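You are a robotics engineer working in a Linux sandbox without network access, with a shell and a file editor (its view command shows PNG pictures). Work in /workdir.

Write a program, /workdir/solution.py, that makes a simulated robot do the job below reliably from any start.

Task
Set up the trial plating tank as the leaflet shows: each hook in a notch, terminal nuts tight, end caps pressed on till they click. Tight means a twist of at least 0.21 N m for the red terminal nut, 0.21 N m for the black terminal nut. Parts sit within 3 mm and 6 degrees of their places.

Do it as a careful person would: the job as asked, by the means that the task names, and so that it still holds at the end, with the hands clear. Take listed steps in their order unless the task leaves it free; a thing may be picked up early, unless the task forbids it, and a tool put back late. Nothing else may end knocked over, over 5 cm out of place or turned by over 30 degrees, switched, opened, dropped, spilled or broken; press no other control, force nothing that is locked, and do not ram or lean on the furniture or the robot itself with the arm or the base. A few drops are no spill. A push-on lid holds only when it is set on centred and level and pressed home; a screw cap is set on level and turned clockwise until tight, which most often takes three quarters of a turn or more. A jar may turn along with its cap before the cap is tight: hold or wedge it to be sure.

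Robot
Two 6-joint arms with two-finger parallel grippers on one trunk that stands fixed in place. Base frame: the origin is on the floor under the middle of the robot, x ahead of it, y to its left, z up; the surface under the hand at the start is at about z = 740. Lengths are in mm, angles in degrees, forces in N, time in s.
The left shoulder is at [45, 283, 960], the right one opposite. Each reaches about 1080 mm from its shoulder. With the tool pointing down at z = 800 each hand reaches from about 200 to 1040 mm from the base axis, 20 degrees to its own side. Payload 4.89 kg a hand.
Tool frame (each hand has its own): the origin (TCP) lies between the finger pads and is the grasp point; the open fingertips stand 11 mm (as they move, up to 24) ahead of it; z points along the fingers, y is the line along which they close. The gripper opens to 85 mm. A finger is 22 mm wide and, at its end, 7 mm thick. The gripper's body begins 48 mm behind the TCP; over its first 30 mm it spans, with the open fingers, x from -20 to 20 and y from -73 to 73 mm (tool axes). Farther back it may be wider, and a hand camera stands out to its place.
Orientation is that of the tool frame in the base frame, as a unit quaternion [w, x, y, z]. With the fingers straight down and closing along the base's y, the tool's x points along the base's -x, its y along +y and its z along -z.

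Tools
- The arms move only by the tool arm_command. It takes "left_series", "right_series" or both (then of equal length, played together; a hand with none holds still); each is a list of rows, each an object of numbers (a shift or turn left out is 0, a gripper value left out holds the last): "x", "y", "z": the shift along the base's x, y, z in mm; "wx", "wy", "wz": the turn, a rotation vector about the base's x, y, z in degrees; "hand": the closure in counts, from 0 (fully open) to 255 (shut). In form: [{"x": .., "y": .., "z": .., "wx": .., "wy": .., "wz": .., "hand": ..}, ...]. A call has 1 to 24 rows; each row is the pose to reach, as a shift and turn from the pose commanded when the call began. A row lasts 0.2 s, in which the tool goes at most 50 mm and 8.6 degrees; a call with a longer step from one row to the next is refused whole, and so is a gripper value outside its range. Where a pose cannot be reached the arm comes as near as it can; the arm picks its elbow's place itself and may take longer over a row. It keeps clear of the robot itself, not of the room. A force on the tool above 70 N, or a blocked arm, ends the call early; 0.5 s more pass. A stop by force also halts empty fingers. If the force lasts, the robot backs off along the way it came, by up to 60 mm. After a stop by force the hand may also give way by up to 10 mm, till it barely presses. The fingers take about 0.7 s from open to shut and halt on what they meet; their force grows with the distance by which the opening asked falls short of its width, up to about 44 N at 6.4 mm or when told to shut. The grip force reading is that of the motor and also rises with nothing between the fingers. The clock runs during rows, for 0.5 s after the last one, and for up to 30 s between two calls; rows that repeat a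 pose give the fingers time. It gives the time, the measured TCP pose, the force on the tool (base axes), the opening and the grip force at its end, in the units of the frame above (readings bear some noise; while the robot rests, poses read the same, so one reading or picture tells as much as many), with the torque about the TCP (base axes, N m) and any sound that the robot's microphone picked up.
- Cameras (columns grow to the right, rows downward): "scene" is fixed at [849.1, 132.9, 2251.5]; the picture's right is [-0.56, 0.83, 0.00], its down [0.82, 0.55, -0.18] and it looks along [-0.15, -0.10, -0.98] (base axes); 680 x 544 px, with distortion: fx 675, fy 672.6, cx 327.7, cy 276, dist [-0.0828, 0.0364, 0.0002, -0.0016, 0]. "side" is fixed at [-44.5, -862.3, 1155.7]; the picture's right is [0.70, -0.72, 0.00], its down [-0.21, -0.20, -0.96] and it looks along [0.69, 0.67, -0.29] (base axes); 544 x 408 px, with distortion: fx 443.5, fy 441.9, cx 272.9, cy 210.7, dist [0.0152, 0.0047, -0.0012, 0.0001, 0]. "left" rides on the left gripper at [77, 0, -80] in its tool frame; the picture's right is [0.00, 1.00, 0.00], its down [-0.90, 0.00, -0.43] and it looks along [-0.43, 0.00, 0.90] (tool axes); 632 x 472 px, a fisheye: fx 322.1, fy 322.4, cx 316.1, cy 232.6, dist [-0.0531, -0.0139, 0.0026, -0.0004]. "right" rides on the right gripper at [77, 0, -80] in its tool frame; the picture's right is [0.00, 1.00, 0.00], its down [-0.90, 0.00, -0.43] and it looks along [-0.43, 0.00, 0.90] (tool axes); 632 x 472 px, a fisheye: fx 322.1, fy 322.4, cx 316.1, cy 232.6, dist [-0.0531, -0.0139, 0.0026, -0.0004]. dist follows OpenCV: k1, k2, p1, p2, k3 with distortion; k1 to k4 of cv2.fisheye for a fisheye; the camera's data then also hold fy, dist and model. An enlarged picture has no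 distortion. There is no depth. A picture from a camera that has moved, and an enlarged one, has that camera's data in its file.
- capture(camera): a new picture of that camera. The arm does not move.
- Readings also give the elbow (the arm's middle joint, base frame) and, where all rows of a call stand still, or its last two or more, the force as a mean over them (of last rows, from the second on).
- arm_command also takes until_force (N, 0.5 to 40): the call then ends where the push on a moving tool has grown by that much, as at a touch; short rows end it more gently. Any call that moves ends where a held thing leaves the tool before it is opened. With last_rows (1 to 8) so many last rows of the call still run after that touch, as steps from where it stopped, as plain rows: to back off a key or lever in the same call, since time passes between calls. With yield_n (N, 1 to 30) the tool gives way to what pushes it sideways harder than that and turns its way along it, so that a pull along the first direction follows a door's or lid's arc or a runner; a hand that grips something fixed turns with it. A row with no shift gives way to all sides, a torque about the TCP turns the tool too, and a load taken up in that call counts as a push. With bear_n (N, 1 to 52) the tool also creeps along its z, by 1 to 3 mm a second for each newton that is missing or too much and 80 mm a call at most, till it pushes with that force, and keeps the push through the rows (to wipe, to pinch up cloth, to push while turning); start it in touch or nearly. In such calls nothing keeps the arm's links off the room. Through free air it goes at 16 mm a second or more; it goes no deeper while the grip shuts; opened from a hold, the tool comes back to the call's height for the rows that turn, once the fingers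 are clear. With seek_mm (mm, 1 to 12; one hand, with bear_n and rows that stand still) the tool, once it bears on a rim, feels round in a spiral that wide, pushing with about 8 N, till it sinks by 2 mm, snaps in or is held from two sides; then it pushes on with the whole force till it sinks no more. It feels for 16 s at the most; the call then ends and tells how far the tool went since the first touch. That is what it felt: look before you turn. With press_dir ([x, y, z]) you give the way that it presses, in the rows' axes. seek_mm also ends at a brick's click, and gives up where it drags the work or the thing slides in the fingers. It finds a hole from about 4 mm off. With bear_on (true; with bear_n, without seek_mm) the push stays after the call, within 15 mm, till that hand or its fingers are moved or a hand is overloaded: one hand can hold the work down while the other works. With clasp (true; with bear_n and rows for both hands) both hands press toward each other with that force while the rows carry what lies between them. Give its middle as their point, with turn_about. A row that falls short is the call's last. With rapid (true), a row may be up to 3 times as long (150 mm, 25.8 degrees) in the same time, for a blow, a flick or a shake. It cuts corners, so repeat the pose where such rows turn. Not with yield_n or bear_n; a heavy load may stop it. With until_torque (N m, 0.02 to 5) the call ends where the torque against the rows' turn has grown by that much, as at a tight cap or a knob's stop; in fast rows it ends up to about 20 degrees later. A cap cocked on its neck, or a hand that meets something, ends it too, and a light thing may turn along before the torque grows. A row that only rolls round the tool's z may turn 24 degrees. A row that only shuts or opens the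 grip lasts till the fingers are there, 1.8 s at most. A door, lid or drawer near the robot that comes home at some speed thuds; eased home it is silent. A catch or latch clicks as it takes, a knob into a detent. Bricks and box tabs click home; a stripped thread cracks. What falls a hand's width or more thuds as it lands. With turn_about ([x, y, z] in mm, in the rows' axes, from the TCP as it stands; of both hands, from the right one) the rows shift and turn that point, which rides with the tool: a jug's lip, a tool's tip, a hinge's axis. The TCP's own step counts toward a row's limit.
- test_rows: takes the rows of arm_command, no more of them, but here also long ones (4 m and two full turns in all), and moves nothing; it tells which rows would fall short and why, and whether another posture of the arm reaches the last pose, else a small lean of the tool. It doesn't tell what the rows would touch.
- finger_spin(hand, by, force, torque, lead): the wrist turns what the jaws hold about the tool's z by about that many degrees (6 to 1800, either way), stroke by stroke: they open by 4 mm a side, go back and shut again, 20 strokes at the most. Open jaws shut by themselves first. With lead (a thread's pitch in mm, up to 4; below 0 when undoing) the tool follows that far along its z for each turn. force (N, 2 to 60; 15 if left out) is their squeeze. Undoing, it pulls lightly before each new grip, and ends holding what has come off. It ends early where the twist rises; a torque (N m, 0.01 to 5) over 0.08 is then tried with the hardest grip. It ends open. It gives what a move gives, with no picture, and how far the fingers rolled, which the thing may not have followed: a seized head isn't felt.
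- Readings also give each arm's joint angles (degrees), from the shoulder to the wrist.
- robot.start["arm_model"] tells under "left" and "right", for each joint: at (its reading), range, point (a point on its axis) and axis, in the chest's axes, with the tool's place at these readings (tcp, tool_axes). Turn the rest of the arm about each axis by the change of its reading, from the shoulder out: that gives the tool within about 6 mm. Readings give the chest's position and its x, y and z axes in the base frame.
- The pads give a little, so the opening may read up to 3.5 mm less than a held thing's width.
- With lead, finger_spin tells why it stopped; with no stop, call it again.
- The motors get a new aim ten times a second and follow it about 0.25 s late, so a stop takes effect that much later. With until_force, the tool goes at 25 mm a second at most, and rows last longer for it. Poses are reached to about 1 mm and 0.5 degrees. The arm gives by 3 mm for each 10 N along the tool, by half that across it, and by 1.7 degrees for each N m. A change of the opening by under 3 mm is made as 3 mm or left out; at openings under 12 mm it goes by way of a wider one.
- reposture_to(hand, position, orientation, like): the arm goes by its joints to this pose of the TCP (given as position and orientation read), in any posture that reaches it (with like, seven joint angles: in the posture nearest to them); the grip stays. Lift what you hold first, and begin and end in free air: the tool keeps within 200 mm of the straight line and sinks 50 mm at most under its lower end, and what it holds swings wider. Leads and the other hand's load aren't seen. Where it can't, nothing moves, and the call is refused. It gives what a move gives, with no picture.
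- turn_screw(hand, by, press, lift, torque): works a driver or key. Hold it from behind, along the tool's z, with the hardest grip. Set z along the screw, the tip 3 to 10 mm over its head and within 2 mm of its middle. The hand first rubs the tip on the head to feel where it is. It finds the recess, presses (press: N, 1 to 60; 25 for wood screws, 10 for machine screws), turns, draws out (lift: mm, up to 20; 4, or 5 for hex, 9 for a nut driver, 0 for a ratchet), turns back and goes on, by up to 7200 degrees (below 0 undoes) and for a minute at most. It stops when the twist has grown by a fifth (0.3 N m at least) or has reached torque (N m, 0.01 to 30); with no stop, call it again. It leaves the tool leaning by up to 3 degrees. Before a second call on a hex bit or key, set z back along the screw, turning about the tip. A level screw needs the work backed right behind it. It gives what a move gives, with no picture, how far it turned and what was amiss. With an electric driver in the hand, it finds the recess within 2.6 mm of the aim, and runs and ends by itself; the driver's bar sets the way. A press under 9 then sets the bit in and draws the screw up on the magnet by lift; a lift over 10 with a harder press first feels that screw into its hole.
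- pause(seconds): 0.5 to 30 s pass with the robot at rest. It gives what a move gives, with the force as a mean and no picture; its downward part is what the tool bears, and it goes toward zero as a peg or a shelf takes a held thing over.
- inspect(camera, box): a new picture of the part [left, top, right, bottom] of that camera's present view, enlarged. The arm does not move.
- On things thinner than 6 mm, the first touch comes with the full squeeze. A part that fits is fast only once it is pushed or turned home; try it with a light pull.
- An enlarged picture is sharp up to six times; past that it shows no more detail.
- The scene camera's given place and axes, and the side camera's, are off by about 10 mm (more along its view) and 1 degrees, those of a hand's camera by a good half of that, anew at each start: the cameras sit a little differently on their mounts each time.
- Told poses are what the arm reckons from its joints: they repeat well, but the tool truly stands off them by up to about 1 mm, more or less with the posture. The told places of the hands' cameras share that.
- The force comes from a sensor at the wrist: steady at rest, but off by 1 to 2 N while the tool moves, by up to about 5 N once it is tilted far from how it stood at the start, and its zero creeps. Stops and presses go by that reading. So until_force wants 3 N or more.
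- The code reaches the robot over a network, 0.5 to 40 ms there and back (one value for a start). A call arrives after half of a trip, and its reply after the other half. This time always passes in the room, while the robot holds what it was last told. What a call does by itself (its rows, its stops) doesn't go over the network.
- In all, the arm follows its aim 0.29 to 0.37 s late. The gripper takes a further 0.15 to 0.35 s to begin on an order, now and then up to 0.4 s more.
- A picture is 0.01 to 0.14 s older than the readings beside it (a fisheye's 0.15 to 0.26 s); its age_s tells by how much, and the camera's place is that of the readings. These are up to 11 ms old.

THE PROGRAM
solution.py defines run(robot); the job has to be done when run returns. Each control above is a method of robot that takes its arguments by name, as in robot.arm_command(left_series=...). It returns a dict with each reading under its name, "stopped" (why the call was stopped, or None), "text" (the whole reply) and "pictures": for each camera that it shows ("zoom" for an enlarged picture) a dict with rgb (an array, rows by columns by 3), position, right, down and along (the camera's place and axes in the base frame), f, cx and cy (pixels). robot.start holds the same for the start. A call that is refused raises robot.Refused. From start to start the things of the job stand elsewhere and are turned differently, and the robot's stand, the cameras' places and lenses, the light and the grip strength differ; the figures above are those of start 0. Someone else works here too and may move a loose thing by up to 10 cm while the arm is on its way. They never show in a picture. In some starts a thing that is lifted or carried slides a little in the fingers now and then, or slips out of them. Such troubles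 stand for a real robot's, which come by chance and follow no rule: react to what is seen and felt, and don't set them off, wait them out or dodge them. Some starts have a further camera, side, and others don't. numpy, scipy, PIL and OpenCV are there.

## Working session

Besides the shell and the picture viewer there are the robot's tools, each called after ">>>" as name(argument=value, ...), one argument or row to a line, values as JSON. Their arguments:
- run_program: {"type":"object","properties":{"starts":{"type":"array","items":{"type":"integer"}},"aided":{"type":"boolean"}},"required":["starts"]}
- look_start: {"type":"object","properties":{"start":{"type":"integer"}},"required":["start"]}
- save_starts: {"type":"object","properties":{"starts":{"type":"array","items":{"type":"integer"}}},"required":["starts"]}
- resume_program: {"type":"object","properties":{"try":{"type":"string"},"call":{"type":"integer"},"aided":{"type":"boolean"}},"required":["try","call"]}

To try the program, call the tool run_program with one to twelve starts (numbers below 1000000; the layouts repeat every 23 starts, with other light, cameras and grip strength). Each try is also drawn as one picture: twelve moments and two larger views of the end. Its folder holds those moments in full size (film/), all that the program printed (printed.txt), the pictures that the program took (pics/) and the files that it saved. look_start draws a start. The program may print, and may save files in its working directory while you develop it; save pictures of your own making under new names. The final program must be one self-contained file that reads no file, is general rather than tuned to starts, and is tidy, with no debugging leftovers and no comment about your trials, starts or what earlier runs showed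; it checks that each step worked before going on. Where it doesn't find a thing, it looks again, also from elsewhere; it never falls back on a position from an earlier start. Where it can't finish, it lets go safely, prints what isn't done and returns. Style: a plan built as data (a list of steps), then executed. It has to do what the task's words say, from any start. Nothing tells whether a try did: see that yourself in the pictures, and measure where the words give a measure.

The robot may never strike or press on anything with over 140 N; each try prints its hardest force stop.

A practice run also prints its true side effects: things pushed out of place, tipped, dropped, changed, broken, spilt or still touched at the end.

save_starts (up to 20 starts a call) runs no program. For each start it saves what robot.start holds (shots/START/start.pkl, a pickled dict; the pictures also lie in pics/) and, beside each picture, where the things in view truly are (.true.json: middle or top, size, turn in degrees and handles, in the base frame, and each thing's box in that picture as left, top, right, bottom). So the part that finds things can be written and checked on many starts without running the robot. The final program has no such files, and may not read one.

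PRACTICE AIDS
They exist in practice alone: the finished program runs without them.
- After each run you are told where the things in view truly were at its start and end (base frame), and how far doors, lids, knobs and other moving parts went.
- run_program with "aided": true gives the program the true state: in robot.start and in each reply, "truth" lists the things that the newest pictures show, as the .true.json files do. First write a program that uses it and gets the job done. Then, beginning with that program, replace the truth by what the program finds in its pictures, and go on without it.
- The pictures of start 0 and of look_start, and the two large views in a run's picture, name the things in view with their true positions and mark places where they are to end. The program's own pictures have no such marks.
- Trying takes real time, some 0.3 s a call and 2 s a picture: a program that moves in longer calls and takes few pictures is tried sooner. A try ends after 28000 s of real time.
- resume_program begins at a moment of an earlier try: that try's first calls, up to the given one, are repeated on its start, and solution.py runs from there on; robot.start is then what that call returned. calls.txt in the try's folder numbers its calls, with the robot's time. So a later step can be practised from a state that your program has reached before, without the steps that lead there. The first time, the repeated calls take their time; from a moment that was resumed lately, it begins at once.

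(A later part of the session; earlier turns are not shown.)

```bash
cd /workdir; cat src/50_lines.py src/60_scout.py
```

```text
# ---------------------------------------------------------------------------------------------
# Calibrating the hand cameras, and raising edges to lines in space
# ---------------------------------------------------------------------------------------------

def landmarks(view):
    """Pixels and descriptors of features, taken from the picture as if seen from straight above."""
    ray = view.rays(view.size / 2)
    spot = view.eye + ray * (BENCH + 40 - view.eye[2]) / ray[2]
    pitch = 0.8 * norm(spot - view.eye) / view.f
    plane = np.array([[0, pitch, spot[0] - 450 * pitch], [pitch, 0, spot[1] - 450 * pitch], [0, 0, spot[2]]])
    lens = np.array([[view.f, 0, view.centre[0]], [0, view.f, view.centre[1]], [0, 0, 1]])
    warp = lens @ view.pose[:3, :3].T @ (plane - np.outer(view.eye, EZ))
    grey = cv2.cvtColor(view.rgb, cv2.COLOR_RGB2GRAY)
    inside = np.zeros_like(grey)
    inside[6:-36, 6:-6] = 255
    flags = cv2.INTER_LINEAR | cv2.WARP_INVERSE_MAP
    flat = cv2.warpPerspective(grey, warp, (900, 900), flags=flags, borderMode=cv2.BORDER_REPLICATE)
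    sift = cv2.SIFT_create(contrastThreshold=0.012, enable_precise_upscale=True)
    found = sift.detect(flat, cv2.warpPerspective(inside, warp, (900, 900), flags=flags))
    upright = {k.pt: cv2.KeyPoint(*k.pt, k.size, 0, k.response, k.octave) for k in found if k.size < 14}
    if len(upright) < 3:
        return np.zeros((0, 2)), np.zeros((0, 128))
    found, words = sift.compute(flat, list(upright.values()))
    pixels = cv2.perspectiveTransform(np.array([k.pt for k in found])[None], warp)[0]
    return pixels, np.sqrt(words / (words.sum(1, keepdims=True) + 1e-6))


def common_landmarks(views):
    """Pairs of view numbers, and the two sight lines (camera frames) of a feature that both show."""
    marks = [landmarks(view) for view in views]
    pairs, sights = [], []
    for i, j in itertools.combinations([k for k in range(len(views)) if len(marks[k][0])], 2):
        a, b, base = views[i].rays(marks[i][0]), views[j].rays(marks[j][0]), views[j].eye - views[i].eye
        alike = marks[i][1] @ marks[j][1].T * (np.abs(unit(cross(a, base)) @ b.T) < 0.04)
        partner, (second, best) = alike.argmax(1), np.sort(alike, 1)[:, -2:].T
        for k in np.nonzero((alike.argmax(0)[partner] == np.arange(len(a))) & (best > 0.9)
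                            & (1 - best < 0.55 * (1 - second)))[0]:
            u, v = a[k], b[partner[k]]
            ranges = np.linalg.lstsq(np.c_[u, -v], base, rcond=None)[0]
            if ranges.min() > 100 and -30 < views[i].eye[2] + ranges[0] * u[2] - BENCH < 500 and u @ v < 0.995:
                pairs.append((i, j))
                sights.append((u @ views[i].pose[:3, :3], v @ views[j].pose[:3, :3]))
    return np.array(pairs), np.array(sights)


def calibrate(arms, views):
    """Find each camera's true mount and each joint's true zero: features must meet in space."""
    pairs, sights = common_landmarks(views)
    if len(pairs) < 100:
        raise Setback("too few features to calibrate the cameras")
    told, hands = np.array([view.told for view in views]), np.array([view.hand for view in views])
    spreads = np.array([6] * 3 + [0.015] * 3 + [0.07] * 6)

    def misses(x):
        cameras = np.empty_like(told)
        for arm, values in zip(arms, x.reshape(2, 12) * spreads):
            arm.mount, arm.zeros = nudged(MOUNT, values[:6], MOUNT[:3, 3]), values[6:]
            cameras[hands == arm.name] = arm.corrected(told[hands == arm.name]) @ arm.mount
        T = cameras[pairs]
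        rays, base = (T[..., :3, :3] @ sights[..., None])[..., 0], T[:, 1, :3, 3] - T[:, 0, :3, 3]
        normals = cross(rays, base[:, None])
        return 520 * (normals[:, 0] * rays[:, 1]).sum(1) / norm(normals.reshape(-1, 6))

    x = np.zeros(24)
    for scale in (8, 4, 2, 1, 0.6, 0.4, 0.4, 0.4, 0.4):
        miss = misses(x)
        J = np.stack([(misses(x + step * 1e-3) - miss) / 1e-3 for step in np.eye(24)], 1)
        weight = 1 / (1 + (miss / scale) ** 2) ** 2 / max(scale, 0.5) ** 2
        x -= np.linalg.solve(J.T @ (J * weight[:, None]) + np.eye(24), J.T @ (weight * miss) + x)
    if np.median(np.abs(misses(x))) > 1.5:
        raise Setback("the cameras' pictures do not agree")
    for view in views:
        arms[HANDS.index(view.hand)].place(view)


def segments(view):
    """Sight lines to both ends of each straight edge in a picture."""
    lab = cv2.cvtColor(cv2.GaussianBlur(view.rgb, (0, 0), 0.6), cv2.COLOR_RGB2LAB)
    finder = cv2.createLineSegmentDetector(cv2.LSD_REFINE_STD, 1.0, 0.6, 0.9)
    taken, kept = np.zeros(lab.shape[:2], np.uint8), [np.zeros((0, 2, 2))]
    for channel in (lab[..., 0], lab[..., 2]):
        found = finder.detect(channel)[0]
        ends = np.zeros((0, 2, 2)) if found is None else found.reshape(-1, 2, 2)
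        ends = ends[norm(ends[:, 1] - ends[:, 0]) > 9]
        along = np.clip(np.linspace(ends[:, 0], ends[:, 1], 9).round().astype(int), 0, view.size - 1)
        kept.append(ends[taken[along[..., 1], along[..., 0]].mean(0) < 0.6])
        cv2.polylines(taken, list(ends.round().astype(np.int32)), False, 1, 3)
    return view.rays(np.concatenate(kept))


def raise_lines(views, top, votes=2.3):
    """Lines in space (ends) and their weights, from the edges on which enough views agree."""
    rays = [segments(view).astype(np.float32) for view in views]
    normals = [unit(cross(r[:, 0], r[:, 1])).astype(np.float32) for r in rays]
    centres = np.array([view.eye + view.rays(view.size / 2) * (view.eye[2] - top) for view in views])
    lines, weights = [], []
    for i, view in enumerate(views):
        guesses = [np.zeros((0, 6))]
        for j, other in enumerate(views):
            base = (other.eye - view.eye).astype(np.float32)
            if norm(base) < 25 or norm(centres[i] - centres[j]) > 430:
                continue
            ends = rays[i].transpose(1, 0, 2)
            slopes = ends @ normals[j].T
            with np.errstate(divide="ignore", invalid="ignore"):
                ranges = (normals[j] @ base) / slopes
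                height = float(view.eye[2] - top) + ranges * ends[..., 2:]
            p, q = np.nonzero(((ranges > 80) & (height > -8) & (height < 400)).all(0)
                              & (np.abs(normals[i] @ normals[j].T) < 0.992))
            seen, run = ranges[:, p, q, None] * ends[:, p] - base, rays[j][:, 1] - rays[j][:, 0]
            run /= dot(run, run)[:, None]
            at = dot(seen, run[q]) / norm(seen) - dot(rays[j][:, 0], run)[q]
            low, high = at.min(0), at.max(0)
            length, shared = high - low, np.minimum(high, 1) - np.maximum(low, 0)
            keep = (shared > 0.5 * np.minimum(length, 1)) & (shared > 0.2 * np.maximum(length, 1))
            p, q = p[keep], q[keep]
            guesses.append(np.column_stack([p, np.full(len(p), j), ranges[:, p, q].T, slopes[:, p, q].T]))
        guesses = np.concatenate(guesses).astype(np.float32)
        guesses = guesses[np.argsort(guesses[:, 0], kind="stable")]
        for group in np.split(guesses, np.nonzero(np.diff(guesses[:, 0]))[0] + 1):
            if len(group) < votes:
                continue
            ranges, slopes = group[:, 2:4], group[:, 4:]
            near, far = ((ranges[:, k, None] - ranges[:, k]) * slopes[:, k] / 0.9 for k in (0, 1))
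            agree = np.maximum(0, 1 - np.maximum(near * near, far * far))
            score = np.maximum.reduceat(agree, np.r_[0, np.nonzero(np.diff(group[:, 1]))[0] + 1], axis=1).sum(1)
            if score.max() >= votes:
                trust = agree[score.argmax()][:, None] * slopes ** 2
                lines.append(view.eye + ((trust * ranges).sum(0) / trust.sum(0))[:, None] * rays[i][int(group[0, 0])])
                weights.append(score.max())
    return merged(np.array(lines).reshape(-1, 2, 3), np.array(weights))


def merged(lines, weights):
    """One line for each bundle of lines that run together."""
    lengths, ways = norm(lines[:, 1] - lines[:, 0]), unit(lines[:, 1] - lines[:, 0])
    left, result = np.ones(len(lines), bool), []
    for k in np.argsort(-weights * np.sqrt(lengths)):
        if left[k]:
            near = np.nonzero(left & (np.abs(ways @ ways[k]) > 0.99))[0]
            at = (lines[near] - lines[k, 0]) @ ways[k]
            off = norm(lines[near] - lines[k, 0] - at[..., None] * ways[k]).max(1)
            bundle = (off < 1.6) & (at.max(1) > 1) & (at.min(1) < lengths[k] - 1)
            left[near[bundle]] = False
            span = np.percentile(at[bundle].min(1), 20), np.percentile(at[bundle].max(1), 80)
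            result.append(np.r_[(lines[k, 0] + np.outer(span, ways[k])).ravel(), weights[k] * np.sqrt(bundle.sum())])
    result = np.array(result).reshape(-1, 7)
    return result[:, :6].reshape(-1, 2, 3), result[:, 6]


def along_lines(lines, pitch):
    """Points along lines, and the number of the line of each."""
    counts = np.maximum(1, np.round(norm(lines[:, 1] - lines[:, 0]) / pitch)).astype(int)
    whose = np.repeat(np.arange(len(lines)), counts)
    share = (np.arange(len(whose)) - np.repeat(np.cumsum(counts) - counts, counts) + 0.5) / counts[whose]
    return lines[whose, 0] + share[:, None] * (lines[whose, 1] - lines[whose, 0]), whose


# ---------------------------------------------------------------------------------------------
# Looking: the overview, close looks, and the search for what is missing
# ---------------------------------------------------------------------------------------------

OVERVIEW = {  # the camera's place, the spot of the bench that it looks at, its heading
    "right": [((420, -200, 1200), (560, -150), 0), ((330, -100, 1200), (330, -100), 0),
              ((380, -20, 1170), (600, -130), -20), ((560, 50, 1230), (680, -120), -60),
              ((620, -150, 1250), (760, -200), -30), ((710, -100, 1260), (880, -170), -20),
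              ((750, -330, 1260), (920, -380), 0), ((740, -430, 1260), (900, -620), -30),
              ((740, -620, 1260), (890, -540), 30), ((600, -680, 1220), (880, -620), 10),
              ((620, -620, 1220), (720, -450), 80), ((420, -620, 1170), (600, -420), 60),
              ((560, -480, 1220), (490, -340), 100), ((440, -620, 1200), (330, -600), 100),
              ((520, -720, 1220), (520, -680), 20), ((330, -500, 1200), (350, -620), -20),
              ((400, -500, 1220), (500, -480), 0), ((350, -380, 1170), (600, -330), 30),
              ((450, -300, 1170), (820, -150), 10), ((600, -380, 1250), (760, -400), 0),
              ((480, -330, 1200), (620, -500), -45), ((600, -280, 1220), (480, -280), -70),
              ((330, -250, 1200), (330, -400), -60)],
    "left": [((420, 200, 1200), (560, 200), 0), ((330, 250, 1200), (330, 100), -40), ((380, 20, 1170), (620, 130), 20),
             ((560, -50, 1230), (700, 120), 60), ((560, 160, 1220), (490, 20), -100), ((450, 200, 1170), (820, 50), -10),
             ((620, 150, 1250), (760, 200), 30), ((720, 130, 1260), (870, 130), 20), ((720, 330, 1260), (880, 500), 40),
             ((600, 380, 1250), (760, 330), 0), ((760, 560, 1260), (880, 480), -20), ((620, 600, 1220), (740, 350), -80),
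             ((420, 620, 1170), (620, 380), -60), ((420, 420, 1200), (350, 420), -40), ((350, 380, 1170), (600, 330), -30)],
}
UNSEEN = Shape([box((200, 1500), 1500, (0, 900)), box((800, 1500), 1500, (0, 1000)), box((880, 1500), 1500, (0, 1120))],
               grain=900)
LIKELY, SURE, CONFIRMED = 0.44, 0.57, 0.46


def disc(middle, radius):
    return middle + np.vstack([radius * bearing(np.arange(0, 360, 30)), radius / 2 * bearing(np.arange(15, 360, 60)), [0 * EZ]])


class Scout:
    def __init__(self, rig):
        self.rig, self.world = rig, rig.world

    def missing(self):
        known = [thing.kind for thing in self.world.things] + [arm.held.kind for arm in self.rig.arms if arm.held]
        counts = {kind: count - known.count(kind) for kind, count in STOCK.items()}
        return {kind: count for kind, count in counts.items() if count > 0}

    def overview(self):
        views = []
        for arm in self.rig.arms:
            arm.other.park()
            for eye, spot, way in OVERVIEW[arm.name]:
                with suppress(Setback):
                    arm.travel(arm.aimed(np.array(eye, float), np.array([*spot, BENCH]), way, 17))
                    views.append(arm.picture())
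        return views

    def survey(self):
        """Calibrate the cameras and find everything."""
        self.world.things = [Thing("unseen", UNSEEN, np.eye(4))]
        views = self.overview()
        calibrate(self.rig.arms, views)
        self.world.things = []
        finder = Finder(self.world, views)
        for kind in FIXTURES:
            finder.find(kind, 1, LIKELY)
        if not self.world.all("tank"):
            raise Setback("the tank was not found")
        found = self.harvest(finder, LIKELY)
        self.note_clutter(finder)
        self.follow_up(finder, found)
        self.note_clutter(finder)

    def harvest(self, finder, least):
        """Find what is missing in these views; what was found may account for what hid another."""
        found = []
        while True:
            new = [thing for kind, count in self.missing().items() if kind not in FIXTURES
                   for thing in finder.find(kind, count, least)]
            found += new
            if not any(thing.kind in HANGERS for thing in new):
                return found

    def note_clutter(self, finder):
        """Take strong lines that nothing accounts for as the tops of other things; tall ones reach to the wall."""
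        lines, weights = finder.unexplained(400)
        points, whose = along_lines(lines, 5)
        height, gap = points[:, 2] - self.world.top, self.world.gaps(points, 0, far=200, bench=False, clutter=False)
        apart = (np.abs(points[:, 1] - self.world.tank.middle[1]) > 330) & (gap > 45)
        apart &= (height < 55) | (points[:, 0] > self.wall - 330)
        least = np.where(apart, 3.2, np.where(height < 30, 6, 20))
        points = points[(height > 3) & (gap > 9) & (weights[whose] > least)]
        tall = points[points[:, 2] > self.world.top + 40]
        tall = tall[self.world.gaps(tall, 0, far=60, bench=False, clutter=False) > 45]
        cells = np.unique((tall // 12).astype(int), axis=0) * 12 + 6
        backs = [np.array([x, y, z]) + (back, 0, -drop) for x, y, z in cells for drop in np.arange(0, z - self.world.top, 20)
                 for back in (range(0, 200, 25) if x > self.wall - 260 else (0,))]
        self.world.clutter = cKDTree(np.vstack([points, np.unique(np.array(backs).reshape(-1, 3) // 8, axis=0) * 8 + 4]))

    @property
    def wall(self):
        shelves = self.world.all("shelf")
        return shelves[0].pose[0, 3] + 225 if shelves else self.world.tank.middle[0] + 400

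    def follow_up(self, finder, found, wanted=None):
        """Look closely at doubtful finds, then at the likeliest places for what is still missing."""
        for thing in sorted(found, key=lambda thing: thing.score):
            if thing.score < SURE and thing in self.world.things:
                self.confirm(thing)
        x, y = np.meshgrid(np.arange(250, self.wall - 10, 20), np.arange(-760, 560, 20))
        cells = np.c_[x.ravel(), y.ravel(), np.full(x.size, self.world.top + 14)]
        cells = cells[self.world.gaps(cells, 0, bench=False, clutter=False) > 1]
        for shelf in self.world.all("shelf"):
            under = apply(inverse(shelf.pose), cells)
            cells = cells[(under[:, 0] < 60) | (np.abs(under[:, 1]) > 215)]
        blind = np.clip(1 - sum(view.sees(cells, self.world.things) for view in finder.views) / 7, 0.02, 1)
        unvisited, around = np.ones(len(cells)), cdist(cells, cells) < 75
        for _ in range(14):
            kinds = [kind for kind in self.missing() if kind not in FIXTURES and wanted in (None, kind)]
            if not kinds:
                return
            lines, weights = finder.lines
            points, whose = along_lines(lines, 5)
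            hints = [(points, np.minimum(weights[whose], 8) / 12 * (points[:, 2] < self.world.top + 120))]
            hints += [(spot[None], 14 / (2 + rank)) for kind in kinds if kind in SMALL
                      for rank, spot in enumerate(finder.spots(SPOTS[kind])[:4])]
            signs = sum(((cdist(cells[:, :2], p[:, :2]) < 14) * w).sum(1) for p, w in hints)
            kin = [group for group in (HANGERS + SMALL + ("rack",), INSTRUMENTS + BARS + ("stand",))
                   if set(group) & set(kinds)]
            kin = np.array([thing.middle for thing in self.world.all("tank", *sum(kin, ()))])
            promise = (blind + np.minimum(signs, 3)) * unvisited * np.exp(-cdist(cells, kin).min(1) / 130)
            near = around[(around @ promise).argmax()]
            place = np.average(cells[near], 0, promise[near] + 1e-9)
            unvisited[norm(cells - place) < 85] *= 0.12
            self.comb(place, 85, cells[near][np.argsort(-promise[near])[:24]])

    def comb(self, place, radius, points=None, views=()):
        """Look at a place from all sides and find what is missing there."""
        ring = disc(place, radius)
        views = list(views) + self.look(ring if points is None else points, 6, ring, views)
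        found = self.harvest(Finder(self.world, views), CONFIRMED) if len(views) > 2 else []
        for thing in found:
            if thing.score < SURE - 0.05 and norm(thing.middle - place) > 20:
                self.confirm(thing, False)

    def search(self, kind, place):
        """Find a lost part again: round the place, else over the whole bench."""
        self.comb(np.array([place[0], place[1], self.world.top + 14]), 140)
        if kind in self.missing():
            finder = Finder(self.world, self.overview())
            self.follow_up(finder, self.harvest(finder, LIKELY), kind)

    def confirm(self, thing, comb=True):
        """Look closely at a thing and mend its pose; if it is not there, forget it and look round."""
        points = apply(thing.pose, thing.shape.points)
        frame_points = np.vstack([points, disc(thing.middle, 45)])
        views, points = [], points[::max(1, len(points) // 40)]
        for count in (3, 2):
            views += self.look(points, count, frame_points, views, (thing,))
            best = Finder(self.world, views).best_twin([thing.kind], thing.pose, (thing,))
            if best.score > CONFIRMED + 0.05 * (count == 3):
                thing.pose, thing.score = best.pose, best.score
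                self.refresh(views, thing)
                return True
        self.world.things.remove(thing)
        if comb:
            self.comb(np.array([*thing.middle[:2], self.world.top + 14]), 110, None, views)
        return False

    def refresh(self, views, but):
        """Mend the poses of the rack and of other loose things where these views show them well."""
        finder = Finder(self.world, views)
        for thing in self.world.all("rack") + self.world.loose:
            points, share = apply(thing.pose, thing.shape.points[::7]), 0.25 if thing.kind == "rack" else 0.6
            if thing is not but and sum(view.sees(points, self.world.without(thing)).mean() > share for view in views) > 2:
                better = finder.tested(thing.kind, thing.pose, thing.kind == "rack", (thing,))
                if better.score > SURE - 0.05:
                    thing.pose, thing.score = better.pose, better.score

    def relocate(self, fixture):
        """Find a fixture again that may have shifted."""
        points = apply(fixture.pose, fixture.shape.points[::len(fixture.shape.points) // 60])
        finder = Finder(self.world, self.look(points, 5, np.vstack([points, disc(fixture.middle, 170)]), (), (fixture,)))
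        with self.world.supposing([fixture, *self.world.riders(fixture)]):
            found = [finder.tested(fixture.kind, finder.tested(fixture.kind, fixture.pose, True).pose)]
            if found[0].score < LIKELY:
                found = finder.find(fixture.kind, 1, LIKELY)
        if not found:
            raise Setback(f"the {fixture.kind} was not found again")
        T = found[0].pose
        self.world.carry(fixture, T @ turn(EZ, 180) if fixture.kind == "rack" and T[:3, 0] @ fixture.pose[:3, 0] < 0 else T)

    def viewpoints(self, arm, points, frame_points, count, earlier, skip=(), hand=None):
        """Tool poses from which an arm's camera sees the points from sides other than those of the
        earlier eyes, and their worth. The other arm's hand may be in the way, and stay there."""
        target = (frame_points.min(0) + frame_points.max(0)) / 2
        ways = np.array([bearing(a) * np.sin(t) + EZ * np.cos(t) for t in np.radians((9, 24, 40, 56))
                         for a in np.arange(0, 360, 60 if t < 0.2 else 24)])
        nearest = max(230, 2.3 * norm(frame_points - target).max())
        eyes = np.vstack([target + ways * (nearest + further) for further in (0, 100, 220)])
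        poses = arm.aimed(eyes[:, None], target, np.arange(0, 360, 45))
        q = arm.joints(poses)
        usable = np.isfinite(q[..., 0]) & (poses[..., 2, 2] < -0.45)
        others = [thing for thing in self.world.without(*skip)
                  if thing.kind in FIXTURES + ("leaflet",) or norm(thing.middle - target) < thing.shape.radius + 70]
        seen = np.ones((len(eyes), len(points)), bool)
        for other in others + [hand] * bool(hand):
            local = inverse(other.pose)
            seen &= ~other.shape.hides(np.tile(apply(local, points), (len(eyes), 1)),
                                       np.repeat(apply(local, eyes), len(points), 0)).reshape(seen.shape)
        ways, need = unit(eyes - target), np.ones(len(points))
        merit = (nearest / norm(eyes - target)) ** 0.6 * (0.7 + 0.3 * ways[:, 2])
        for eye in earlier:
            merit *= np.clip(np.sin(np.radians(angle_between(ways, eye - target))) / (0.9 if hand else 0.57), 0.1, 1)
        chosen, worth, last = [], 0, arm.angles
        while len(chosen) < count and usable.any():
            gain = merit * (seen @ need + 0.01) * usable.any(1)
            k = gain.argmax()
            options = np.nonzero(usable[k])[0]
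            gap = arm.clearance(q[k, options], bool(hand)) - 10 * bool(hand)
            usable[k] = False
            if gap.max() > 18:
                effort = norm((q[k, options] - last) * (1, 1, 1, 1, 1, 0.7)) + 1e3 * (gap < 18) - 4 * gap
                chosen.append(poses[k, options[effort.argmin()]])
                last, worth, need = q[k, options[effort.argmin()]], worth + gain[k], need * np.where(seen[k], 0.65, 1)
                merit *= np.clip(angle_between(ways, ways[k]) / 35, 0.1, 1)
        return chosen, worth

    def look(self, points, count, frame_points=None, earlier=(), skip=()):
        """Pictures of the points from different sides, with the frame's points in them."""
        frame_points = points if frame_points is None else frame_points
        plans = [(arm, *self.viewpoints(arm, points, frame_points, count, [view.eye for view in earlier], skip))
                 for arm in self.rig.arms if not arm.held]
        arm, poses, _ = max(plans, key=lambda plan: plan[2] * (1 if plan[0].parked else 1.15))
        views = []
        while poses:
            with suppress(Setback):
                arm.travel(poses.pop(int(norm(arm.joints(np.array(poses)) - arm.angles).argmin())))
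                views.append(arm.picture(frame_points))
        return views
```

```bash
cd /workdir; cat w/trace.py w/x1.py w/tr.py w/lib.py w/ns.py; python3 w/tr.py '021*' | cut -c1-700
```

```text
# ---- dev tracing (never in the final program)
import json as _json, time as _time, pickle as _pickle, traceback as _tb
_LOG=dict(views=[]); _OUT=open('trace.txt','w'); _T0=_time.time(); _RIG=[]; _DEPTH=[0]; _TAG=['over']; _CALLS=[0]
def _fmt(v):
    if isinstance(v,Thing): return '<%s %s z%s s%.2f>'%(v.kind,np.round(v.middle).astype(int).tolist() if v.pose is not None else '',np.round(v.pose[:3,2],2).tolist(),v.score)
    if isinstance(v,Move): return _desc(v)
    if isinstance(v,Arm): return v.name
    if isinstance(v,np.ndarray): return str(np.round(v[:3,3],1).tolist()) if v.shape==(4,4) else str(np.round(v,2).tolist()) if v.size<7 else 'arr'
    if isinstance(v,(list,tuple)): return '['+' '.join(map(_fmt,v))+']' if len(v)<8 and not any(isinstance(x,View) for x in v) else 'n%d'%len(v)
    if isinstance(v,(float,np.floating)): return '%.2f'%v
    if isinstance(v,(str,int,bool,np.bool_,type(None))): return str(v)
    return getattr(v,'label',type(v).__name__)
def trace(*a):
    _OUT.write('%4d c%d %s%s\n'%(_RIG[0].readings['time_s'] if _RIG else 0,_CALLS[0],' '*_DEPTH[0],' '.join(map(_fmt,a)))); _OUT.flush()
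def _wrap(cls,name,before=True):
    f=getattr(cls,name)
    def g(self,*a,**k):
        if before: trace('>',name,*a)
        _DEPTH[0]+=1
        try: r=f(self,*a,**k)
        except Setback as e: _DEPTH[0]-=1; trace('!',name,str(e)); raise
        _DEPTH[0]-=1
        if r is not None and (before or len(r)): trace('=',name,r)
        return r
    setattr(cls,name,g)
_pic=Arm.picture
def _picture(self,*a,**k):
    v=_pic(self,*a,**k); _CALLS[0]+=1
    _LOG['views'].append(dict(hand=self.name,tag='over' if not a else 'close',pos=self.reading('position').tolist(),opening=self.opening,call=_CALLS[0])); return v
Arm.picture=_picture
_call=Rig.call
def _rcall(self,name,**k):
    if not _RIG: _RIG.append(self)
    r=_call(self,name,**k); _CALLS[0]+=1
    if r['stopped'] and 'until_force' not in k: trace('STOPPED',name,str(r['stopped']))
    return r
Rig.call=_rcall
def dump(rig,name='state'):
    _json.dump(_LOG,open('log.json','w'))
    _pickle.dump(dict(things=[(t.kind,t.pose,t.score,getattr(t.seat,'label',None)) for t in rig.world.things],top=rig.world.top,cal=[(a.mount,a.zeros) for a in rig.arms],clutter=None if rig.world.clutter is None else rig.world.clutter.data),open(name+'.pkl','wb'))
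for _n in ('confirm','comb','search'): _wrap(Scout,_n)
_wrap(Finder,'find',False)

def _desc(m):
    if not m.action: return 'NONE'
    h=m.hold; tip=h[:3,3]+h[:3,2]*finger_reach(m.width)
    return f"{m.action} {m.part.kind} {m.arm.name[0]} c{m.cost:.1f} w{m.width:.0f} tip{tip.round().astype(int).tolist()} rel{tilt_of(h):.0f} tilt{tilt_of(m.pose@h):.0f} at{m.pose[:3,3].round().astype(int).tolist()}"+(f" drop{m.drop}" if m.drop else '')+(' narrow' if m.gape<GAPE else '')
_NOTES=[0]
def note(view,items):
    im=view.rgb[:,:,::-1].copy()
    for k,(shape,T) in enumerate(items):
        p,_=visible_edges(shape,T,view)
        for q in view.project(apply(T,p))[0]: cv2.circle(im,tuple((q*16).astype(int)),14,[(255,0,255),(0,255,0)][k%2],-1,cv2.LINE_AA,4)
    _NOTES[0]+=1; cv2.imwrite('n%03d_c%d.jpg'%(_NOTES[0],_CALLS[0]),im); trace('note',_NOTES[0])
def _key(start): return '%d_%d_%d'%(start['left_position'][0]*10,start['right_position'][1]*10,start['pictures']['scene']['position'][0]*10)
def surveyed(robot):
    import os
    rig=Rig(robot); scout=Scout(rig); f='/workdir/cache/%s.pkl'%_key(robot.start); _RIG.append(rig)
    if os.path.exists(f):
        S=_pickle.load(open(f,'rb'))
        for a,c in zip(rig.arms,S['cal']): a.mount,a.zeros=c
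        rig.world.things=[Thing(k,SHAPES[k],T,sc) for k,T,sc,_ in S['things']]; rig.world.top=S['top']; rig.world.clutter=cKDTree(S['clutter'])
    else:
        scout.survey(); dump(rig,f[:-4])
    dump(rig,'survey')
    return rig,scout
for _n in ('pick','hand_over','put_down','seat','slide','look_again'): _wrap(Worker,_n)
_wrap(Scout,'relocate'); _wrap(Inspector,'review')
_SUP=[]; _support=support
def support(t): v=_support(t); _SUP.append(v); return v
def _d(A,B): D=inverse(A)@B; return np.r_[D[:3,3],rotvec(D[:3,:3])].round(1)
def _notes(views,items):
    ims=[]
    for view in views[:4]:
        im=view.rgb[:,:,::-1].copy()
        for k,(shape,T) in enumerate(items):
            p,_=visible_edges(shape,T,view)
            for q in view.project(apply(T,p))[0]: cv2.circle(im,tuple((q*16).astype(int)),14,[(255,0,255),(0,255,0)][k%2],-1,cv2.LINE_AA,4)
        ims.append(cv2.copyMakeBorder(im,0,max(0,700-im.shape[0]),0,0,0)[:700])
    _NOTES[0]+=1; cv2.imwrite('n%03d_c%d.jpg'%(_NOTES[0],_CALLS[0]),np.hstack(ims)); return 'n%d'%_NOTES[0]
def _spy(cls,name,report,pre=lambda *a,**k:None):
    f=getattr(cls,name)
    def g(self,*a,**k):
        n=len(_SUP); before=pre(*a,**k); r=f(self,*a,**k); trace(name,*report(self,r,before,_SUP[n:],*a,**k)); return r
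    setattr(cls,name,g)
_LASTV=[]
_pic2=Arm.picture
def _picture2(self,*a,**k): v=_pic2(self,*a,**k); _LASTV[:]=[v]; return v
Arm.picture=_picture2
_spy(Inspector,'sight',lambda s,r,b,u,arm,part:(r,u[0],_d(b,part.pose)[:3],_notes(_LASTV,[(part.shape,part.pose)])),lambda arm,part:part.pose)
_spy(Inspector,'unshifted',lambda s,r,b,u,arm:(r,u[0],arm.opening,_notes(_LASTV,[(arm.held.shape,arm.load.pose)])))
_spy(Inspector,'gauge',lambda s,r,b,u,arm,views,*g:(len(views),u[0],max(u),_d(b,arm.load.pose),_notes(views,[(arm.held.shape,arm.load.pose)])),lambda arm,*a:arm.load.pose)
_spy(Inspector,'align',lambda s,r,b,u,views,base,spot:(u[0],None if r is None else (apply(r,spot)-spot)[:2].round(1),[(v.eye-e)[:2].round(1) for v,e in zip(views[1:2],b[1:])]),lambda views,*a:[v.eye.copy() for v in views])
_sits=Inspector.sits; _LASTS=[]
def _sits2(self,T,step): _LASTS[:]=[T,_d(self.world.tank.pose@shift(*step.place),T)]; return _sits(self,T,step)
Inspector.sits=_sits2
_spy(Inspector,'shows_seated',lambda s,r,b,u,part,views:(r,u[-1],_LASTS[1] if _LASTS else '',_notes(views,[(part.shape,_LASTS[0] if _LASTS else part.pose)])),lambda *a:_LASTS.clear())
_spy(Worker,'lower',lambda s,r,b,u,arm,seat,step,drop:(r,arm.reading('ft_force').round(1)))
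_spy(Worker,'tighten',lambda s,r,b,u,arm,seat:(_d(seat,arm.load.pose)[:3],))
_rcall2=Rig.call
def _rcall3(self,name,**k):
    r=_rcall2(self,name,**k)
    if r.get('heard'): trace('HEARD',str(r['heard']))
    if 'until_force' in k and r['stopped'] and 'was asked' not in r['stopped']: trace('STOPPED',str(r['stopped']))
    if name=='finger_spin': trace('spin',r['fingers rolled'])
    return r
Rig.call=_rcall3
_SNAP=open('snaps.pkl','wb'); _SIG=[None]
def _td(t): return dict(kind=t.kind,pose=t.pose,score=t.score,seat=PLAN.index(t.seat) if t.seat else None,failed=list(t.failed),rests=t.rests,home=t.home)
_rcall4=Rig.call
def _rcall5(self,name,**k):
    r=_rcall4(self,name,**k)
    s=dict(call=_CALLS[0],name=name,opts={a:b for a,b in k.items() if 'series' not in a},readings={a:b for a,b in r.items() if a not in('pictures','text','truth')},arms=[(a.held and _td(a.held),a.grip,a.width,a.firm) for a in self.arms])
    sig=[(id(t),t.pose.tobytes(),id(t.seat),len(t.failed)) for t in self.world.things]
    if sig!=_SIG[0]: _SIG[0]=sig; s['things']=[_td(t) for t in self.world.things]
    _pickle.dump(s,_SNAP); _SNAP.flush(); return r
Rig.call=_rcall5
_cr=Arm.creep
def _creep(self,T,force,step=5.0):
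    r=_cr(self,T,force,step)
    if self.rig.readings['stopped']: trace('touch',force,r)
    return r
Arm.creep=_creep
_take=Worker.take
def _take2(self,move,T):
    sp=move.arm.spread
    def spread(o):
        sp(o)
        if o==0 and abs(move.arm.opening-move.width)>1.5: trace('shut',move.arm.opening)
    move.arm.spread=spread
    try: _take(self,move,T)
    finally: del move.arm.spread
Worker.take=_take2
_ml=Worker.mind_load
def _ml2(self):
    a=self.carrier
    if a and (not a.holds or abs(a.opening-a.width)>4): trace('LOAD',a,a.opening,a.width,a.load)
    _ml(self)
Worker.mind_load=_ml2
_do=Worker.do
def _do2(self,step): trace('STEP',PLAN.index(step),step); _do(self,step); dump(self.rig)
Worker.do=_do2

_survey=Scout.survey
def _cached(self):
    import os
    rig=self.rig; f='/workdir/cache/%s.pkl'%_key(rig.robot.start); _RIG[:]=[rig]
    if os.path.exists(f):
        S=_pickle.load(open(f,'rb'))
        for a,c in zip(rig.arms,S['cal']): a.mount,a.zeros=c
        rig.world.things=[Thing(k,SHAPES[k],T,sc) for k,T,sc,_ in S['things']]; rig.world.top=S['top']; rig.world.clutter=cKDTree(S['clutter'])
    else:
        _survey(self); dump(rig,f[:-4])
    dump(rig,'survey'); trace('missing',str(self.missing()))
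Scout.survey=_cached
_run=run
def run(robot):
    try: _run(robot)
    except Exception: trace(_tb.format_exc()); print(_tb.format_exc()[-400:])
    dump(_RIG[0]); print(int(_time.time()-_T0),int(_time.process_time()),_CALLS[0],len(_LOG['views'])); trace('END')
"""tr.py run [from-step [to-step]]: compact trace; only unusual values unless -v"""
import sys,re,glob
v='-v' in sys.argv; a=[x for x in sys.argv[1:] if x!='-v']
lo,hi=(int(a[1]) if len(a)>1 else -1),(int(a[2]) if len(a)>2 else int(a[1]) if len(a)>1 else 99)
for d in sorted(glob.glob('/workdir/runs/'+a[0])):
  out=[]; step=-1; last=None
  for line in open(d+'/trace.txt'):
    m=re.match(r'\s*(\d+) c(\d+) +(.*)',line)
    if not m: out.append('\n'+line.rstrip()[:150]); continue
    t,c,r=m.groups(); r=r.replace(', ',','); w=r.split()
    if w[0]=='STEP': step=int(w[1])
    if not lo<=step<=hi: continue
    nums=lambda s:[float(x) for x in re.findall(r'-?\d+\.?\d*',s)]
    if w[0]=='STEP': s=f'\n#{step}@{t}' if v else f' #{step}'
    elif v: s=(f'\n c{c} ' if w[0] in '>!' else ' | ')+re.sub(r' (front|back|middle|black|cathode|heater in|thermometer in|air pipe in|panel at|whatever).*$','',r if w[0]!='>' else r[:2]+r[2:].split(' ',1)[0]+' '+r[r.index(' ',2)+1:] if ' ' in r[2:] else r) if w[0]=='>' and ' at[' not in r else (f'\n c{c} ' if w[0] in '>!' else ' | ')+re.sub(r'(at\[.*?\]( drop\d)?( narrow)?).*',r'\1',r)
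    elif w[0]=='>':
        s={'pick':' k','hand_over':'h','put_down':'r','seat':'s','slide':' SLIDE','confirm':'(cf','comb':'(comb)','search':'(SEARCH)','relocate':'(reloc)','review':' review','look_again':'(AGAIN)'}[w[1]]
        if w[1]=='slide': s+=w[3]
    elif w[0]=='=': s=(')' if w[2]=='True' else ' no)') if w[1]=='confirm' else f'[{" ".join(w[2:])}]' if w[1]=='find' and step>=0 else ''
    elif w[0]=='!': s=f'<c{c} {" ".join(w[2:])[:110]}>'
    elif w[0] in('sight','unshifted'): s='' if w[1]=='True' and float(w[2])>0.42 else f'<{w[0][:5]} {w[1][0]} {w[2]} {w[-1]}>'
    elif w[0]=='gauge':
        n=nums(w[4]); s='' if w[1]=='2' and float(w[3])>0.45 and max(map(abs,n[:3]))<2 and max(map(abs,n[3:]))<3.5 else f'<g{" ".join(w[1:])}>'
    elif w[0]=='align': s='' if float(w[1])>0.45 and w[2]!='None' and max(map(abs,nums(w[2])))<2.6 else f'<al {w[1]} {w[2]}>'
    elif w[0]=='shows_seated': n=nums(w[3]) if len(w)>4 else [9]; s='' if w[1]=='True' and float(w[2])>0.45 and max(map(abs,n[:3]))<1.8 else f'<ss {" ".join(w[1:])}>'
    elif w[0]=='lower': s=f'{float(w[1]):.0f},'
    elif w[0]=='spin': s=''
    elif w[0]=='touch': s='' if w[1] in('28','4') else f'<t{w[1]}:{float(w[2]):.0f}>'
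    elif w[0]=='tighten': s='T'
    elif w[0]=='STOPPED': s='' if 'torque asked' in r else f'<c{c} {r[8:150]}>'
    elif w[0]=='HEARD': s='*' if w[1]=='snap' else f'<{r}>'
    elif w[0]=='END': s=f' END@{t}'
    elif w[0]=='missing': s='' if w[1]=='{}' else r
    else: s=f'<{r}>'
    if s!=last or len(s)<6: out.append(s)
    last=s
  txt=re.sub(r'( #\d+){4,}(?= #| END| review)',' ..',''.join(out))
  print(d.split('/')[-1],txt[:6000 if v else 2500])
import glob,json,pickle,sys,time,os,types
sys.path.insert(0,'/workdir/w')
import mk
open('/workdir/w/_sol.py','w').write(mk.source())
from _sol import *
import _sol as sol
from sheet import sheet
np.set_printoptions(precision=2,suppress=True,linewidth=170)
def loadview(f,arm,pos,opening=85):
    j=json.load(open(f[:-3]+'json')); j['rgb']=cv2.imread(f)[:,:,::-1].copy(); v=View(j,arm.name,pose(frame(j['along'],j['right'])@MOUNT[:3,:3].T,pos)); v.name=f
    v.blinds=[Thing('fingers',finger_shape(opening),None)]; arm.place(v); return v
def draw(v,things,others=(),crop=None,up=1):
    im=v.rgb[:,:,::-1].copy(); im=cv2.resize(im,None,fx=up,fy=up,interpolation=cv2.INTER_CUBIC); allp=[]
    for k,t in enumerate(things):
        p,_=visible_edges(t.shape,t.pose,v,[o for o in others if o is not t])
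        px=(v.project(apply(t.pose,p))[0]+0.5)*up-0.5; allp+=list(px)
        for q in px: cv2.circle(im,tuple((q*16).astype(int)),20,[(255,0,255),(0,255,0),(255,128,0),(0,0,255)][k%4],-1,cv2.LINE_AA,4)
    if crop and allp:
        a=np.array(allp); c=(a.min(0)+a.max(0))/2; h=int((a.max(0)-a.min(0)).max()/2*1.15+10)
        im=cv2.getRectSubPix(im,(2*h,2*h),tuple(map(float,c)))
    return im
def truth(s):
    seen={}
    for f in glob.glob(f'/workdir/shots/{s%23}/pics/*.true.json'):
        for th in json.load(open(f))['things']: seen[(th['name'],tuple(th['centre']))]=th
    return list(seen.values())
class FakeRobot:
    def __init__(s,k): s.start=pickle.load(open(f'/workdir/shots/{k%23}/start.pkl','rb'))
def startof(d): return int(d.rstrip('/').split('start')[-1])
def loadrun(d):
    """uncalibrated views of a survey run: rig, overview views, finger views"""
    rig=Rig(FakeRobot(startof(d))); fs=sorted(glob.glob(d+'/pics/*zoom.png'),key=lambda f:int(os.path.basename(f).split('_')[0]))
    if os.path.exists(d+'/log.json'): meta=json.load(open(d+'/log.json'))['views']
    else: meta=[dict(hand=m[0],tag='over',opening=85,pos=m[1][0]) for m in pickle.load(open(d+'/views.pkl','rb'))]
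    out={}
    for f,m in zip(fs,meta):
        v=loadview(f,rig.arms[m['hand']=='left'],m['pos'],m['opening']); v.meta=m; out.setdefault(m['tag'],[]).append(v)
    return rig,out
def plot_lines(L,W,things=(),out='w/a.png',x=(330,1130),y=(-750,600),s=1.4,pts=None):
    im=np.full((int((x[1]-x[0])*s),int((y[1]-y[0])*s),3),255,np.uint8)
    P=lambda X:(np.stack([y[1]-X[...,1],x[1]-X[...,0]],-1)*s*16).astype(int)
    for X,w in zip(L,W):
        c=cv2.applyColorMap(np.uint8([[np.clip((X[:,2].mean()-735)/160*255,0,255)]]),cv2.COLORMAP_TURBO)[0,0].tolist(); p=P(X)
        cv2.line(im,tuple(p[0]),tuple(p[1]),c,1,cv2.LINE_AA,4)
    if pts is not None:
        for p in P(pts): cv2.circle(im,tuple(p),16,(0,160,0),-1,cv2.LINE_AA,4)
    for t in things:
        for p in P(apply(t.pose,t.shape.points)): cv2.circle(im,tuple(p),10,(255,0,255),-1,cv2.LINE_AA,4)
        cv2.putText(im,'%s %.2f'%(t.kind[:7],t.score),tuple(P(t.middle)//16),0,0.4,(0,0,0),1)
    if out: cv2.imwrite(out,im)
    return im

def prepared(d):
    """calibrated overview with its lines (cached)"""
    rig,V=loadrun(d); views=V['over']
    if not os.path.exists(d+'/prep.pkl'):
        calibrate(rig.arms,views); L,W=raise_lines(views,BENCH); pickle.dump(([(a.mount,a.zeros) for a in rig.arms],L,W),open(d+'/prep.pkl','wb'))
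    cal,L,W=pickle.load(open(d+'/prep.pkl','rb'))
    for a,c in zip(rig.arms,cal): a.mount,a.zeros=c
    for vs in V.values():
        for v in vs: rig.arms[v.hand=='left'].place(v)
    return rig,V,L,W
def load_things(rig,d,drop=()):
    rig.world.things=[Thing(k,SHAPES[k],T,s) for k,T,s in pickle.load(open(d+'/things.pkl','rb')) if k not in drop]; rig.world.top=rig.world.tank.pose[2,3]
def replay(d,state='state'):
    """rig with the run's calibration and things, and its views"""
    rig,V=loadrun(d); S=pickle.load(open(d+'/'+state+'.pkl','rb'))
    for a,c in zip(rig.arms,S['cal']): a.mount,a.zeros=c
    for vs in V.values():
        for v in vs: rig.arms[v.hand=='left'].place(v)
    rig.world.things=[Thing(k,SHAPES[k],T,s) for k,T,s,_ in S['things']]; rig.world.top=S['top']
    rig.world.clutter=None if S['clutter'] is None else cKDTree(S['clutter'])
    V['all']=sorted(sum(V.values(),[]),key=lambda v:v.meta['call'])
    return rig,V
NAMES={'trial tank':'tank','nickel anode':'anode','brass test panel':'panel','immersion heater':'heater','stem thermometer':'thermometer','red terminal nut':'red nut','end cap':'cap','black terminal nut':'black nut'}
def compare(world,s):
    out=[]
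    for th in truth(s):
        k=NAMES.get(th['name'],th['name']); c=[t for t in world.all(k)]
        if not c: out.append(f'{k}:MISSING {th["centre"]}'); continue
        t=min(c,key=lambda t:norm(t.middle-th['centre'])); e=norm(t.middle-th['centre']); ti=angle_between(t.pose[:3,2],EZ)-th['tilt']
        if e>3 or abs(ti)>6: out.append(f"{k}{th['centre']} tilt {th['tilt']}: off {e:.0f} {ti:.0f}")
    return out
def surveyof(s): return [d for d in sorted(glob.glob(f'/workdir/runs/01[12]_start{s}'))][-1]
def keyof(start): return '%d_%d_%d'%(start['left_position'][0]*10,start['right_position'][1]*10,start['pictures']['scene']['position'][0]*10)
def world_of(s):
    rig=Rig(FakeRobot(s)); f=f'/workdir/cache/{keyof(rig.robot.start)}.pkl'; S=pickle.load(open(f if os.path.exists(f) else surveyof(s)+'/state.pkl','rb'))
    for a,c in zip(rig.arms,S['cal']): a.mount,a.zeros=c
    rig.world.things=[Thing(k,SHAPES[k],T,sc) for k,T,sc,_ in S['things']]; rig.world.top=S['top']; rig.world.clutter=cKDTree(S['clutter']); return rig
def place_arm(arm,T,opening=None):
    r=arm.rig.readings=dict(arm.rig.readings); r[arm.name+'_position']=T[:3,3]; r[arm.name+'_orientation']=Rotation.from_matrix(T[:3,:3]).as_quat(scalar_first=True)
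    if opening is not None: r[arm.name+'_opening']=opening
def at(run,call):
    """rig as it was at a call of a traced run"""
    d=glob.glob('/workdir/runs/'+run)[0]; rig=Rig(FakeRobot(startof(d))); f=open(d+'/snaps.pkl','rb'); S=None
    while True:
        try: s=pickle.load(f)
        except EOFError: break
        if s['call']>call: break
        if 'things' in s: S=s
        last=s
    base=pickle.load(open(d+'/survey.pkl','rb')); rig.world.top=base['top']; rig.world.clutter=cKDTree(base['clutter'])
    def mk(t): return Thing(t['kind'],SHAPES[t['kind']],t['pose'],t['score'],None if t['seat'] is None else PLAN[t['seat']],False,t['failed'],t['rests'],t['home'])
    rig.world.things=[mk(t) for t in S['things']]; rig.readings=last['readings']
    for a,c,h in zip(rig.arms,base['cal'],last['arms']):
        a.mount,a.zeros=c; a.held=None if h[0] is None else mk(h[0]); a.grip,a.width,a.firm=h[1:]
    return rig
import sys,glob,cv2,numpy as np
d=glob.glob('/workdir/runs/'+sys.argv[1])[0]; tiles=[]
for k in sys.argv[2:]:
    im=cv2.imread(glob.glob(f'{d}/n{int(k):03d}_*.jpg')[0]); im=im[:int(np.nonzero(im.max((1,2))>20)[0][-1])+1]
    im=cv2.resize(im,None,fx=400/im.shape[0],fy=400/im.shape[0],interpolation=cv2.INTER_AREA)[:400,:1600]; cv2.putText(im,k,(4,18),0,0.6,(0,0,255),2); tiles.append(im)
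rows=[[]]
for t in tiles:
    if sum(x.shape[1] for x in rows[-1])+t.shape[1]>1620: rows.append([])
    rows[-1].append(t)
rows=[np.hstack([cv2.copyMakeBorder(t,0,400-t.shape[0],0,0,0) for t in r]) for r in rows]; w=max(r.shape[1] for r in rows)
cv2.imwrite('/workdir/w/a.png',np.vstack([cv2.copyMakeBorder(r,0,0,0,w-r.shape[1],0) for r in rows]))
021_start0  #0 ks1, #1 k<t8:4>(cf)<c50 the fingers did not get hold of the thermometer> khs-0, #2 ks0, #3 ks1, #4 k<t8:6>(cf)<c173 the fingers did not get hold of the cathode bar> ks1, #5 ks<g2 0.66 0.66 [0.7,-0.3,-2.5,0.1,-0.5,0.1] n26>0, #6 ks8,T #7 ks8,T #8 ks8,T #9 ks<g2 0.53 0.54 [-0.0,0.4,5.0,-0.2,-0.2,-0.0] n39>r(cf) ks3,* #10 ks2,* #11 ks2,* #12 kh<g2 0.78 0.79 [0.0,-2.0,-1.2,2.3,-0.3,0.2] n52>s0, #13 khs0, #14 ks<g2 0.72 0.72 [-0.0,0.3,-4.6,0.6,-0.3,0.0] n64>s-0, #15 khs1, #16 kh<g2 0.73 0.74 [-1.1,-1.2,1.0,-0.2,-0.4,-5.7] n76>hs1, #17 k<g2 0.36 0.62 [0.0,-0.6,-0.8,5.0,-6.2,-0.6] n82>r(cf) khs1, #18 SLIDErack(reloc)(cf(comb)[[<anode [746,-408,750] z[-0.7,-0.65,0.3] s0.67>]] no) khs0
021_start1  #0 ks1, #1 khs0, #2 ks0, #3 ks0, #4 ks1, #5 ks17,0, #6 ks7,T #7 ks8,T #8 kr(cf) ks8,T #9 ks3,* #10 ks2,* #11 k(cf(comb)[[<cap [316,-505,750] z[-0.01,0.0,1.0] s0.57>]] no)<c407 the left arm did not get there (None)> k(cf(comb)[[<cap [316,-505,750] z[-0.01,0.0,1.0] s0.59>]] no)<c436 the fingers did not get hold of the cap> k(cf(comb)[[<cap [316,-505,750] z[-0.02,0.0,1.0] s0.59>]] no)<c463 the fingers did not get hold of the cap> k<c465 the left arm did not get there (None)> kr(cf(comb)[[<cap [350,50,749] z[-0.0,-0.0,1.0] s0.68>]] no) ks2,* #12 ks0, #13 k<c584 the left arm did not get there (None)> khs1, #14 khs1, #15 k<sight F 0.68 n70>(cf) khs0, #16 kr(cf) khs-0, #17 khs0, #18 SLI
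021_start2  #0 ks0, #1 ks0, #2 ks0, #3 ks1, #4 ks1, #5 ks<c162 arm_command stopped in row 18 (left hand): the held thing left the tool; the commanded pose is now the measured one><HEARD thud><c162 the left arm did not get there (stopped in row 18 (left hand): the held thing left the tool; the commanded pos><LOAD left 0.00 13.20 <anode bar [703,42,964] z[-0.08,-0.14,0.99] s0.00>>(SEARCH)(comb)[[<anode bar [663,185,755] z[-0.0,0.01,-1.0] s0.71>]] kh<g2 0.37 0.53 [7.5,0.4,3.8,3.8,-12.8,0.4] n25>h<g2 0.53 0.57 [-17.2,0.3,-3.6,1.6,0.0,-0.0] n26>h<g2 0.60 0.61 [-0.9,-0.2,2.3,-1.7,-3.0,-0.1] n27>s<g2 0.37 0.43 [-12.0,-0.5,1.2,-2.6,-0.9,-0.1] n28>s<g2 0.48 0.68 [-12.1,-0.2,-0.0,-0.5,-0.0,-0.0] n29>s
021_start3  #0 ks<g2 0.69 0.69 [0.2,0.1,-2.1,0.3,-0.3,1.4] n3>-0, #1 kh<g2 0.57 0.68 [1.0,2.7,2.2,-3.7,1.7,0.7] n7>hs-0, #2 ks-0, #3 ks1, #4 ks<c158 arm_command stopped in row 20 (left hand): the held thing left the tool; the commanded pose is now the measured one><c158 the left arm did not get there (stopped in row 20 (left hand): the held thing left the tool; the commanded pos><LOAD left 0.00 13.20 <cathode bar [581,26,916] z[-0.0,-0.0,1.0] s0.00>>(SEARCH)(comb)[[<cathode bar [622,94,858] z[-0.18,0.73,-0.66] s0.51>]](cf no)[[<cathode bar [622,62,837] z[0.04,0.6,-0.8] s0.64>]] k<t12:11>(cf)<c334 the cathode bar did not come free> k<unshi F 0.33 n23><g2 0.20 0.70 [1.3,0.2,24.3,2.0,29.6,-0.6]
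021_start4  #0 ks0, #1 khs0, #2 ks0, #3 ks1, #4 k<t8:16>(cf)<c156 the fingers did not get hold of the cathode bar> k<t8:16>(cf)<c174 the fingers did not get hold of the cathode bar> k<t8:13>(cf)<c192 the fingers did not get hold of the cathode bar> k<t8:5>(cf)<c211 the fingers did not get hold of the cathode bar> k(cf)<c230 the fingers did not get hold of the cathode bar> k<t8:15>(cf)<c248 the fingers did not get hold of the cathode bar> k<t8:13>(cf)<c266 the fingers did not get hold of the cathode bar> k<t8:16>(cf)<c284 the fingers did not get hold of the cathode bar> k<t8:4>(cf)<c301 the fingers did not get hold of the cathode bar> k<t8:13>(cf)<c319 the fingers did not get hold of the cath
021_start5  #0 ks0, #1 ks0, #2 ks0, #3 ks1, #4 ks1, #5 ks7,1, #6 ks8,T #7 ks<g2 0.37 0.37 [0.0,-0.2,-0.0,0.3,-0.1,0.0] n30>8,T #8 khs8,T #9 ks2,* #10 ks2,* #11 ks2,* #12 khs-0, #13 khs-0, #14 k<shut 15.60><g2 0.20 0.47 [-2.3,1.8,-1.2,-6.3,-5.0,-11.2] n57>r(cf) khs-1, #15 khs0, #16 khs-0, #17 khs-0, #18 k<shut 20.10>r(cf) khs-0, #19 review<ss True 0.38 [-0.9,0.9,-0.8,-0.4,0.8,105.0] n91> #19 END@2008
021_start7  #0 ks6, #1 ks2, #2 ks0, #3 ks1, #4 ks1, #5 k<unshi F 0.14 n22><g2 0.30 0.53 [-7.3,-0.2,-41.7,1.5,31.2,-0.6] n23>h<g2 0.55 0.65 [-7.5,-0.0,1.7,1.1,-1.0,0.0] n24>hs1, #6 ks<g2 0.43 0.43 [0.2,0.2,0.3,0.2,-0.1,-0.0] n30>8,T #7 ks<g2 0.43 0.44 [-0.1,0.0,-0.3,-0.3,-0.9,0.0] n33>8,T #8 ks<g2 0.42 0.42 [0.1,0.4,0.4,0.1,-0.1,-0.0] n36>9,T #9 ks3,* #10 kr(cf) ks2,*<c393 the right arm did not get there (None)> k<t12:70>(cf)<c417 the cap did not come free> k<t12:70>(cf)<c440 the cap did not come free> k<shut 21.60>(cf)<c460 the fingers did not get hold of the cap> k<c469 arm_command stopped in row 1 (right hand): the held thing left the tool; the commanded pose is now the measured one><shut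 
021_start8  #0 ks0, #1 khs-0, #2 ks0, #3 ks0, #4 khs-0, #5 ks0, #6 ks8,T #7 ks8,T #8 ks8,T #9 ks2,* #10 kr(cf) ks2,* #11 kr(cf) ks2,*<c437 the right arm did not get there (None)> k<t12:70>(cf)<c460 the cap did not come free> k<t12:70>(cf)<c482 the cap did not come free> k<shut 0.00>(cf)<c502 the fingers did not get hold of the cap> k<t12:70>(cf)<c524 the cap did not come free> k<t12:70>(cf)<c546 the cap did not come free> k<t12:69>(cf)<c570 the cap did not come free> k<t12:70>(cf)<c594 the cap did not come free> k<t12:70>(cf)<c617 the cap did not come free> k<t12:70>(cf)<c640 the cap did not come free> k<t12:70>(cf)<c663 the cap did not come free> k<t12:70>(cf)<c686 the cap did not come free
```

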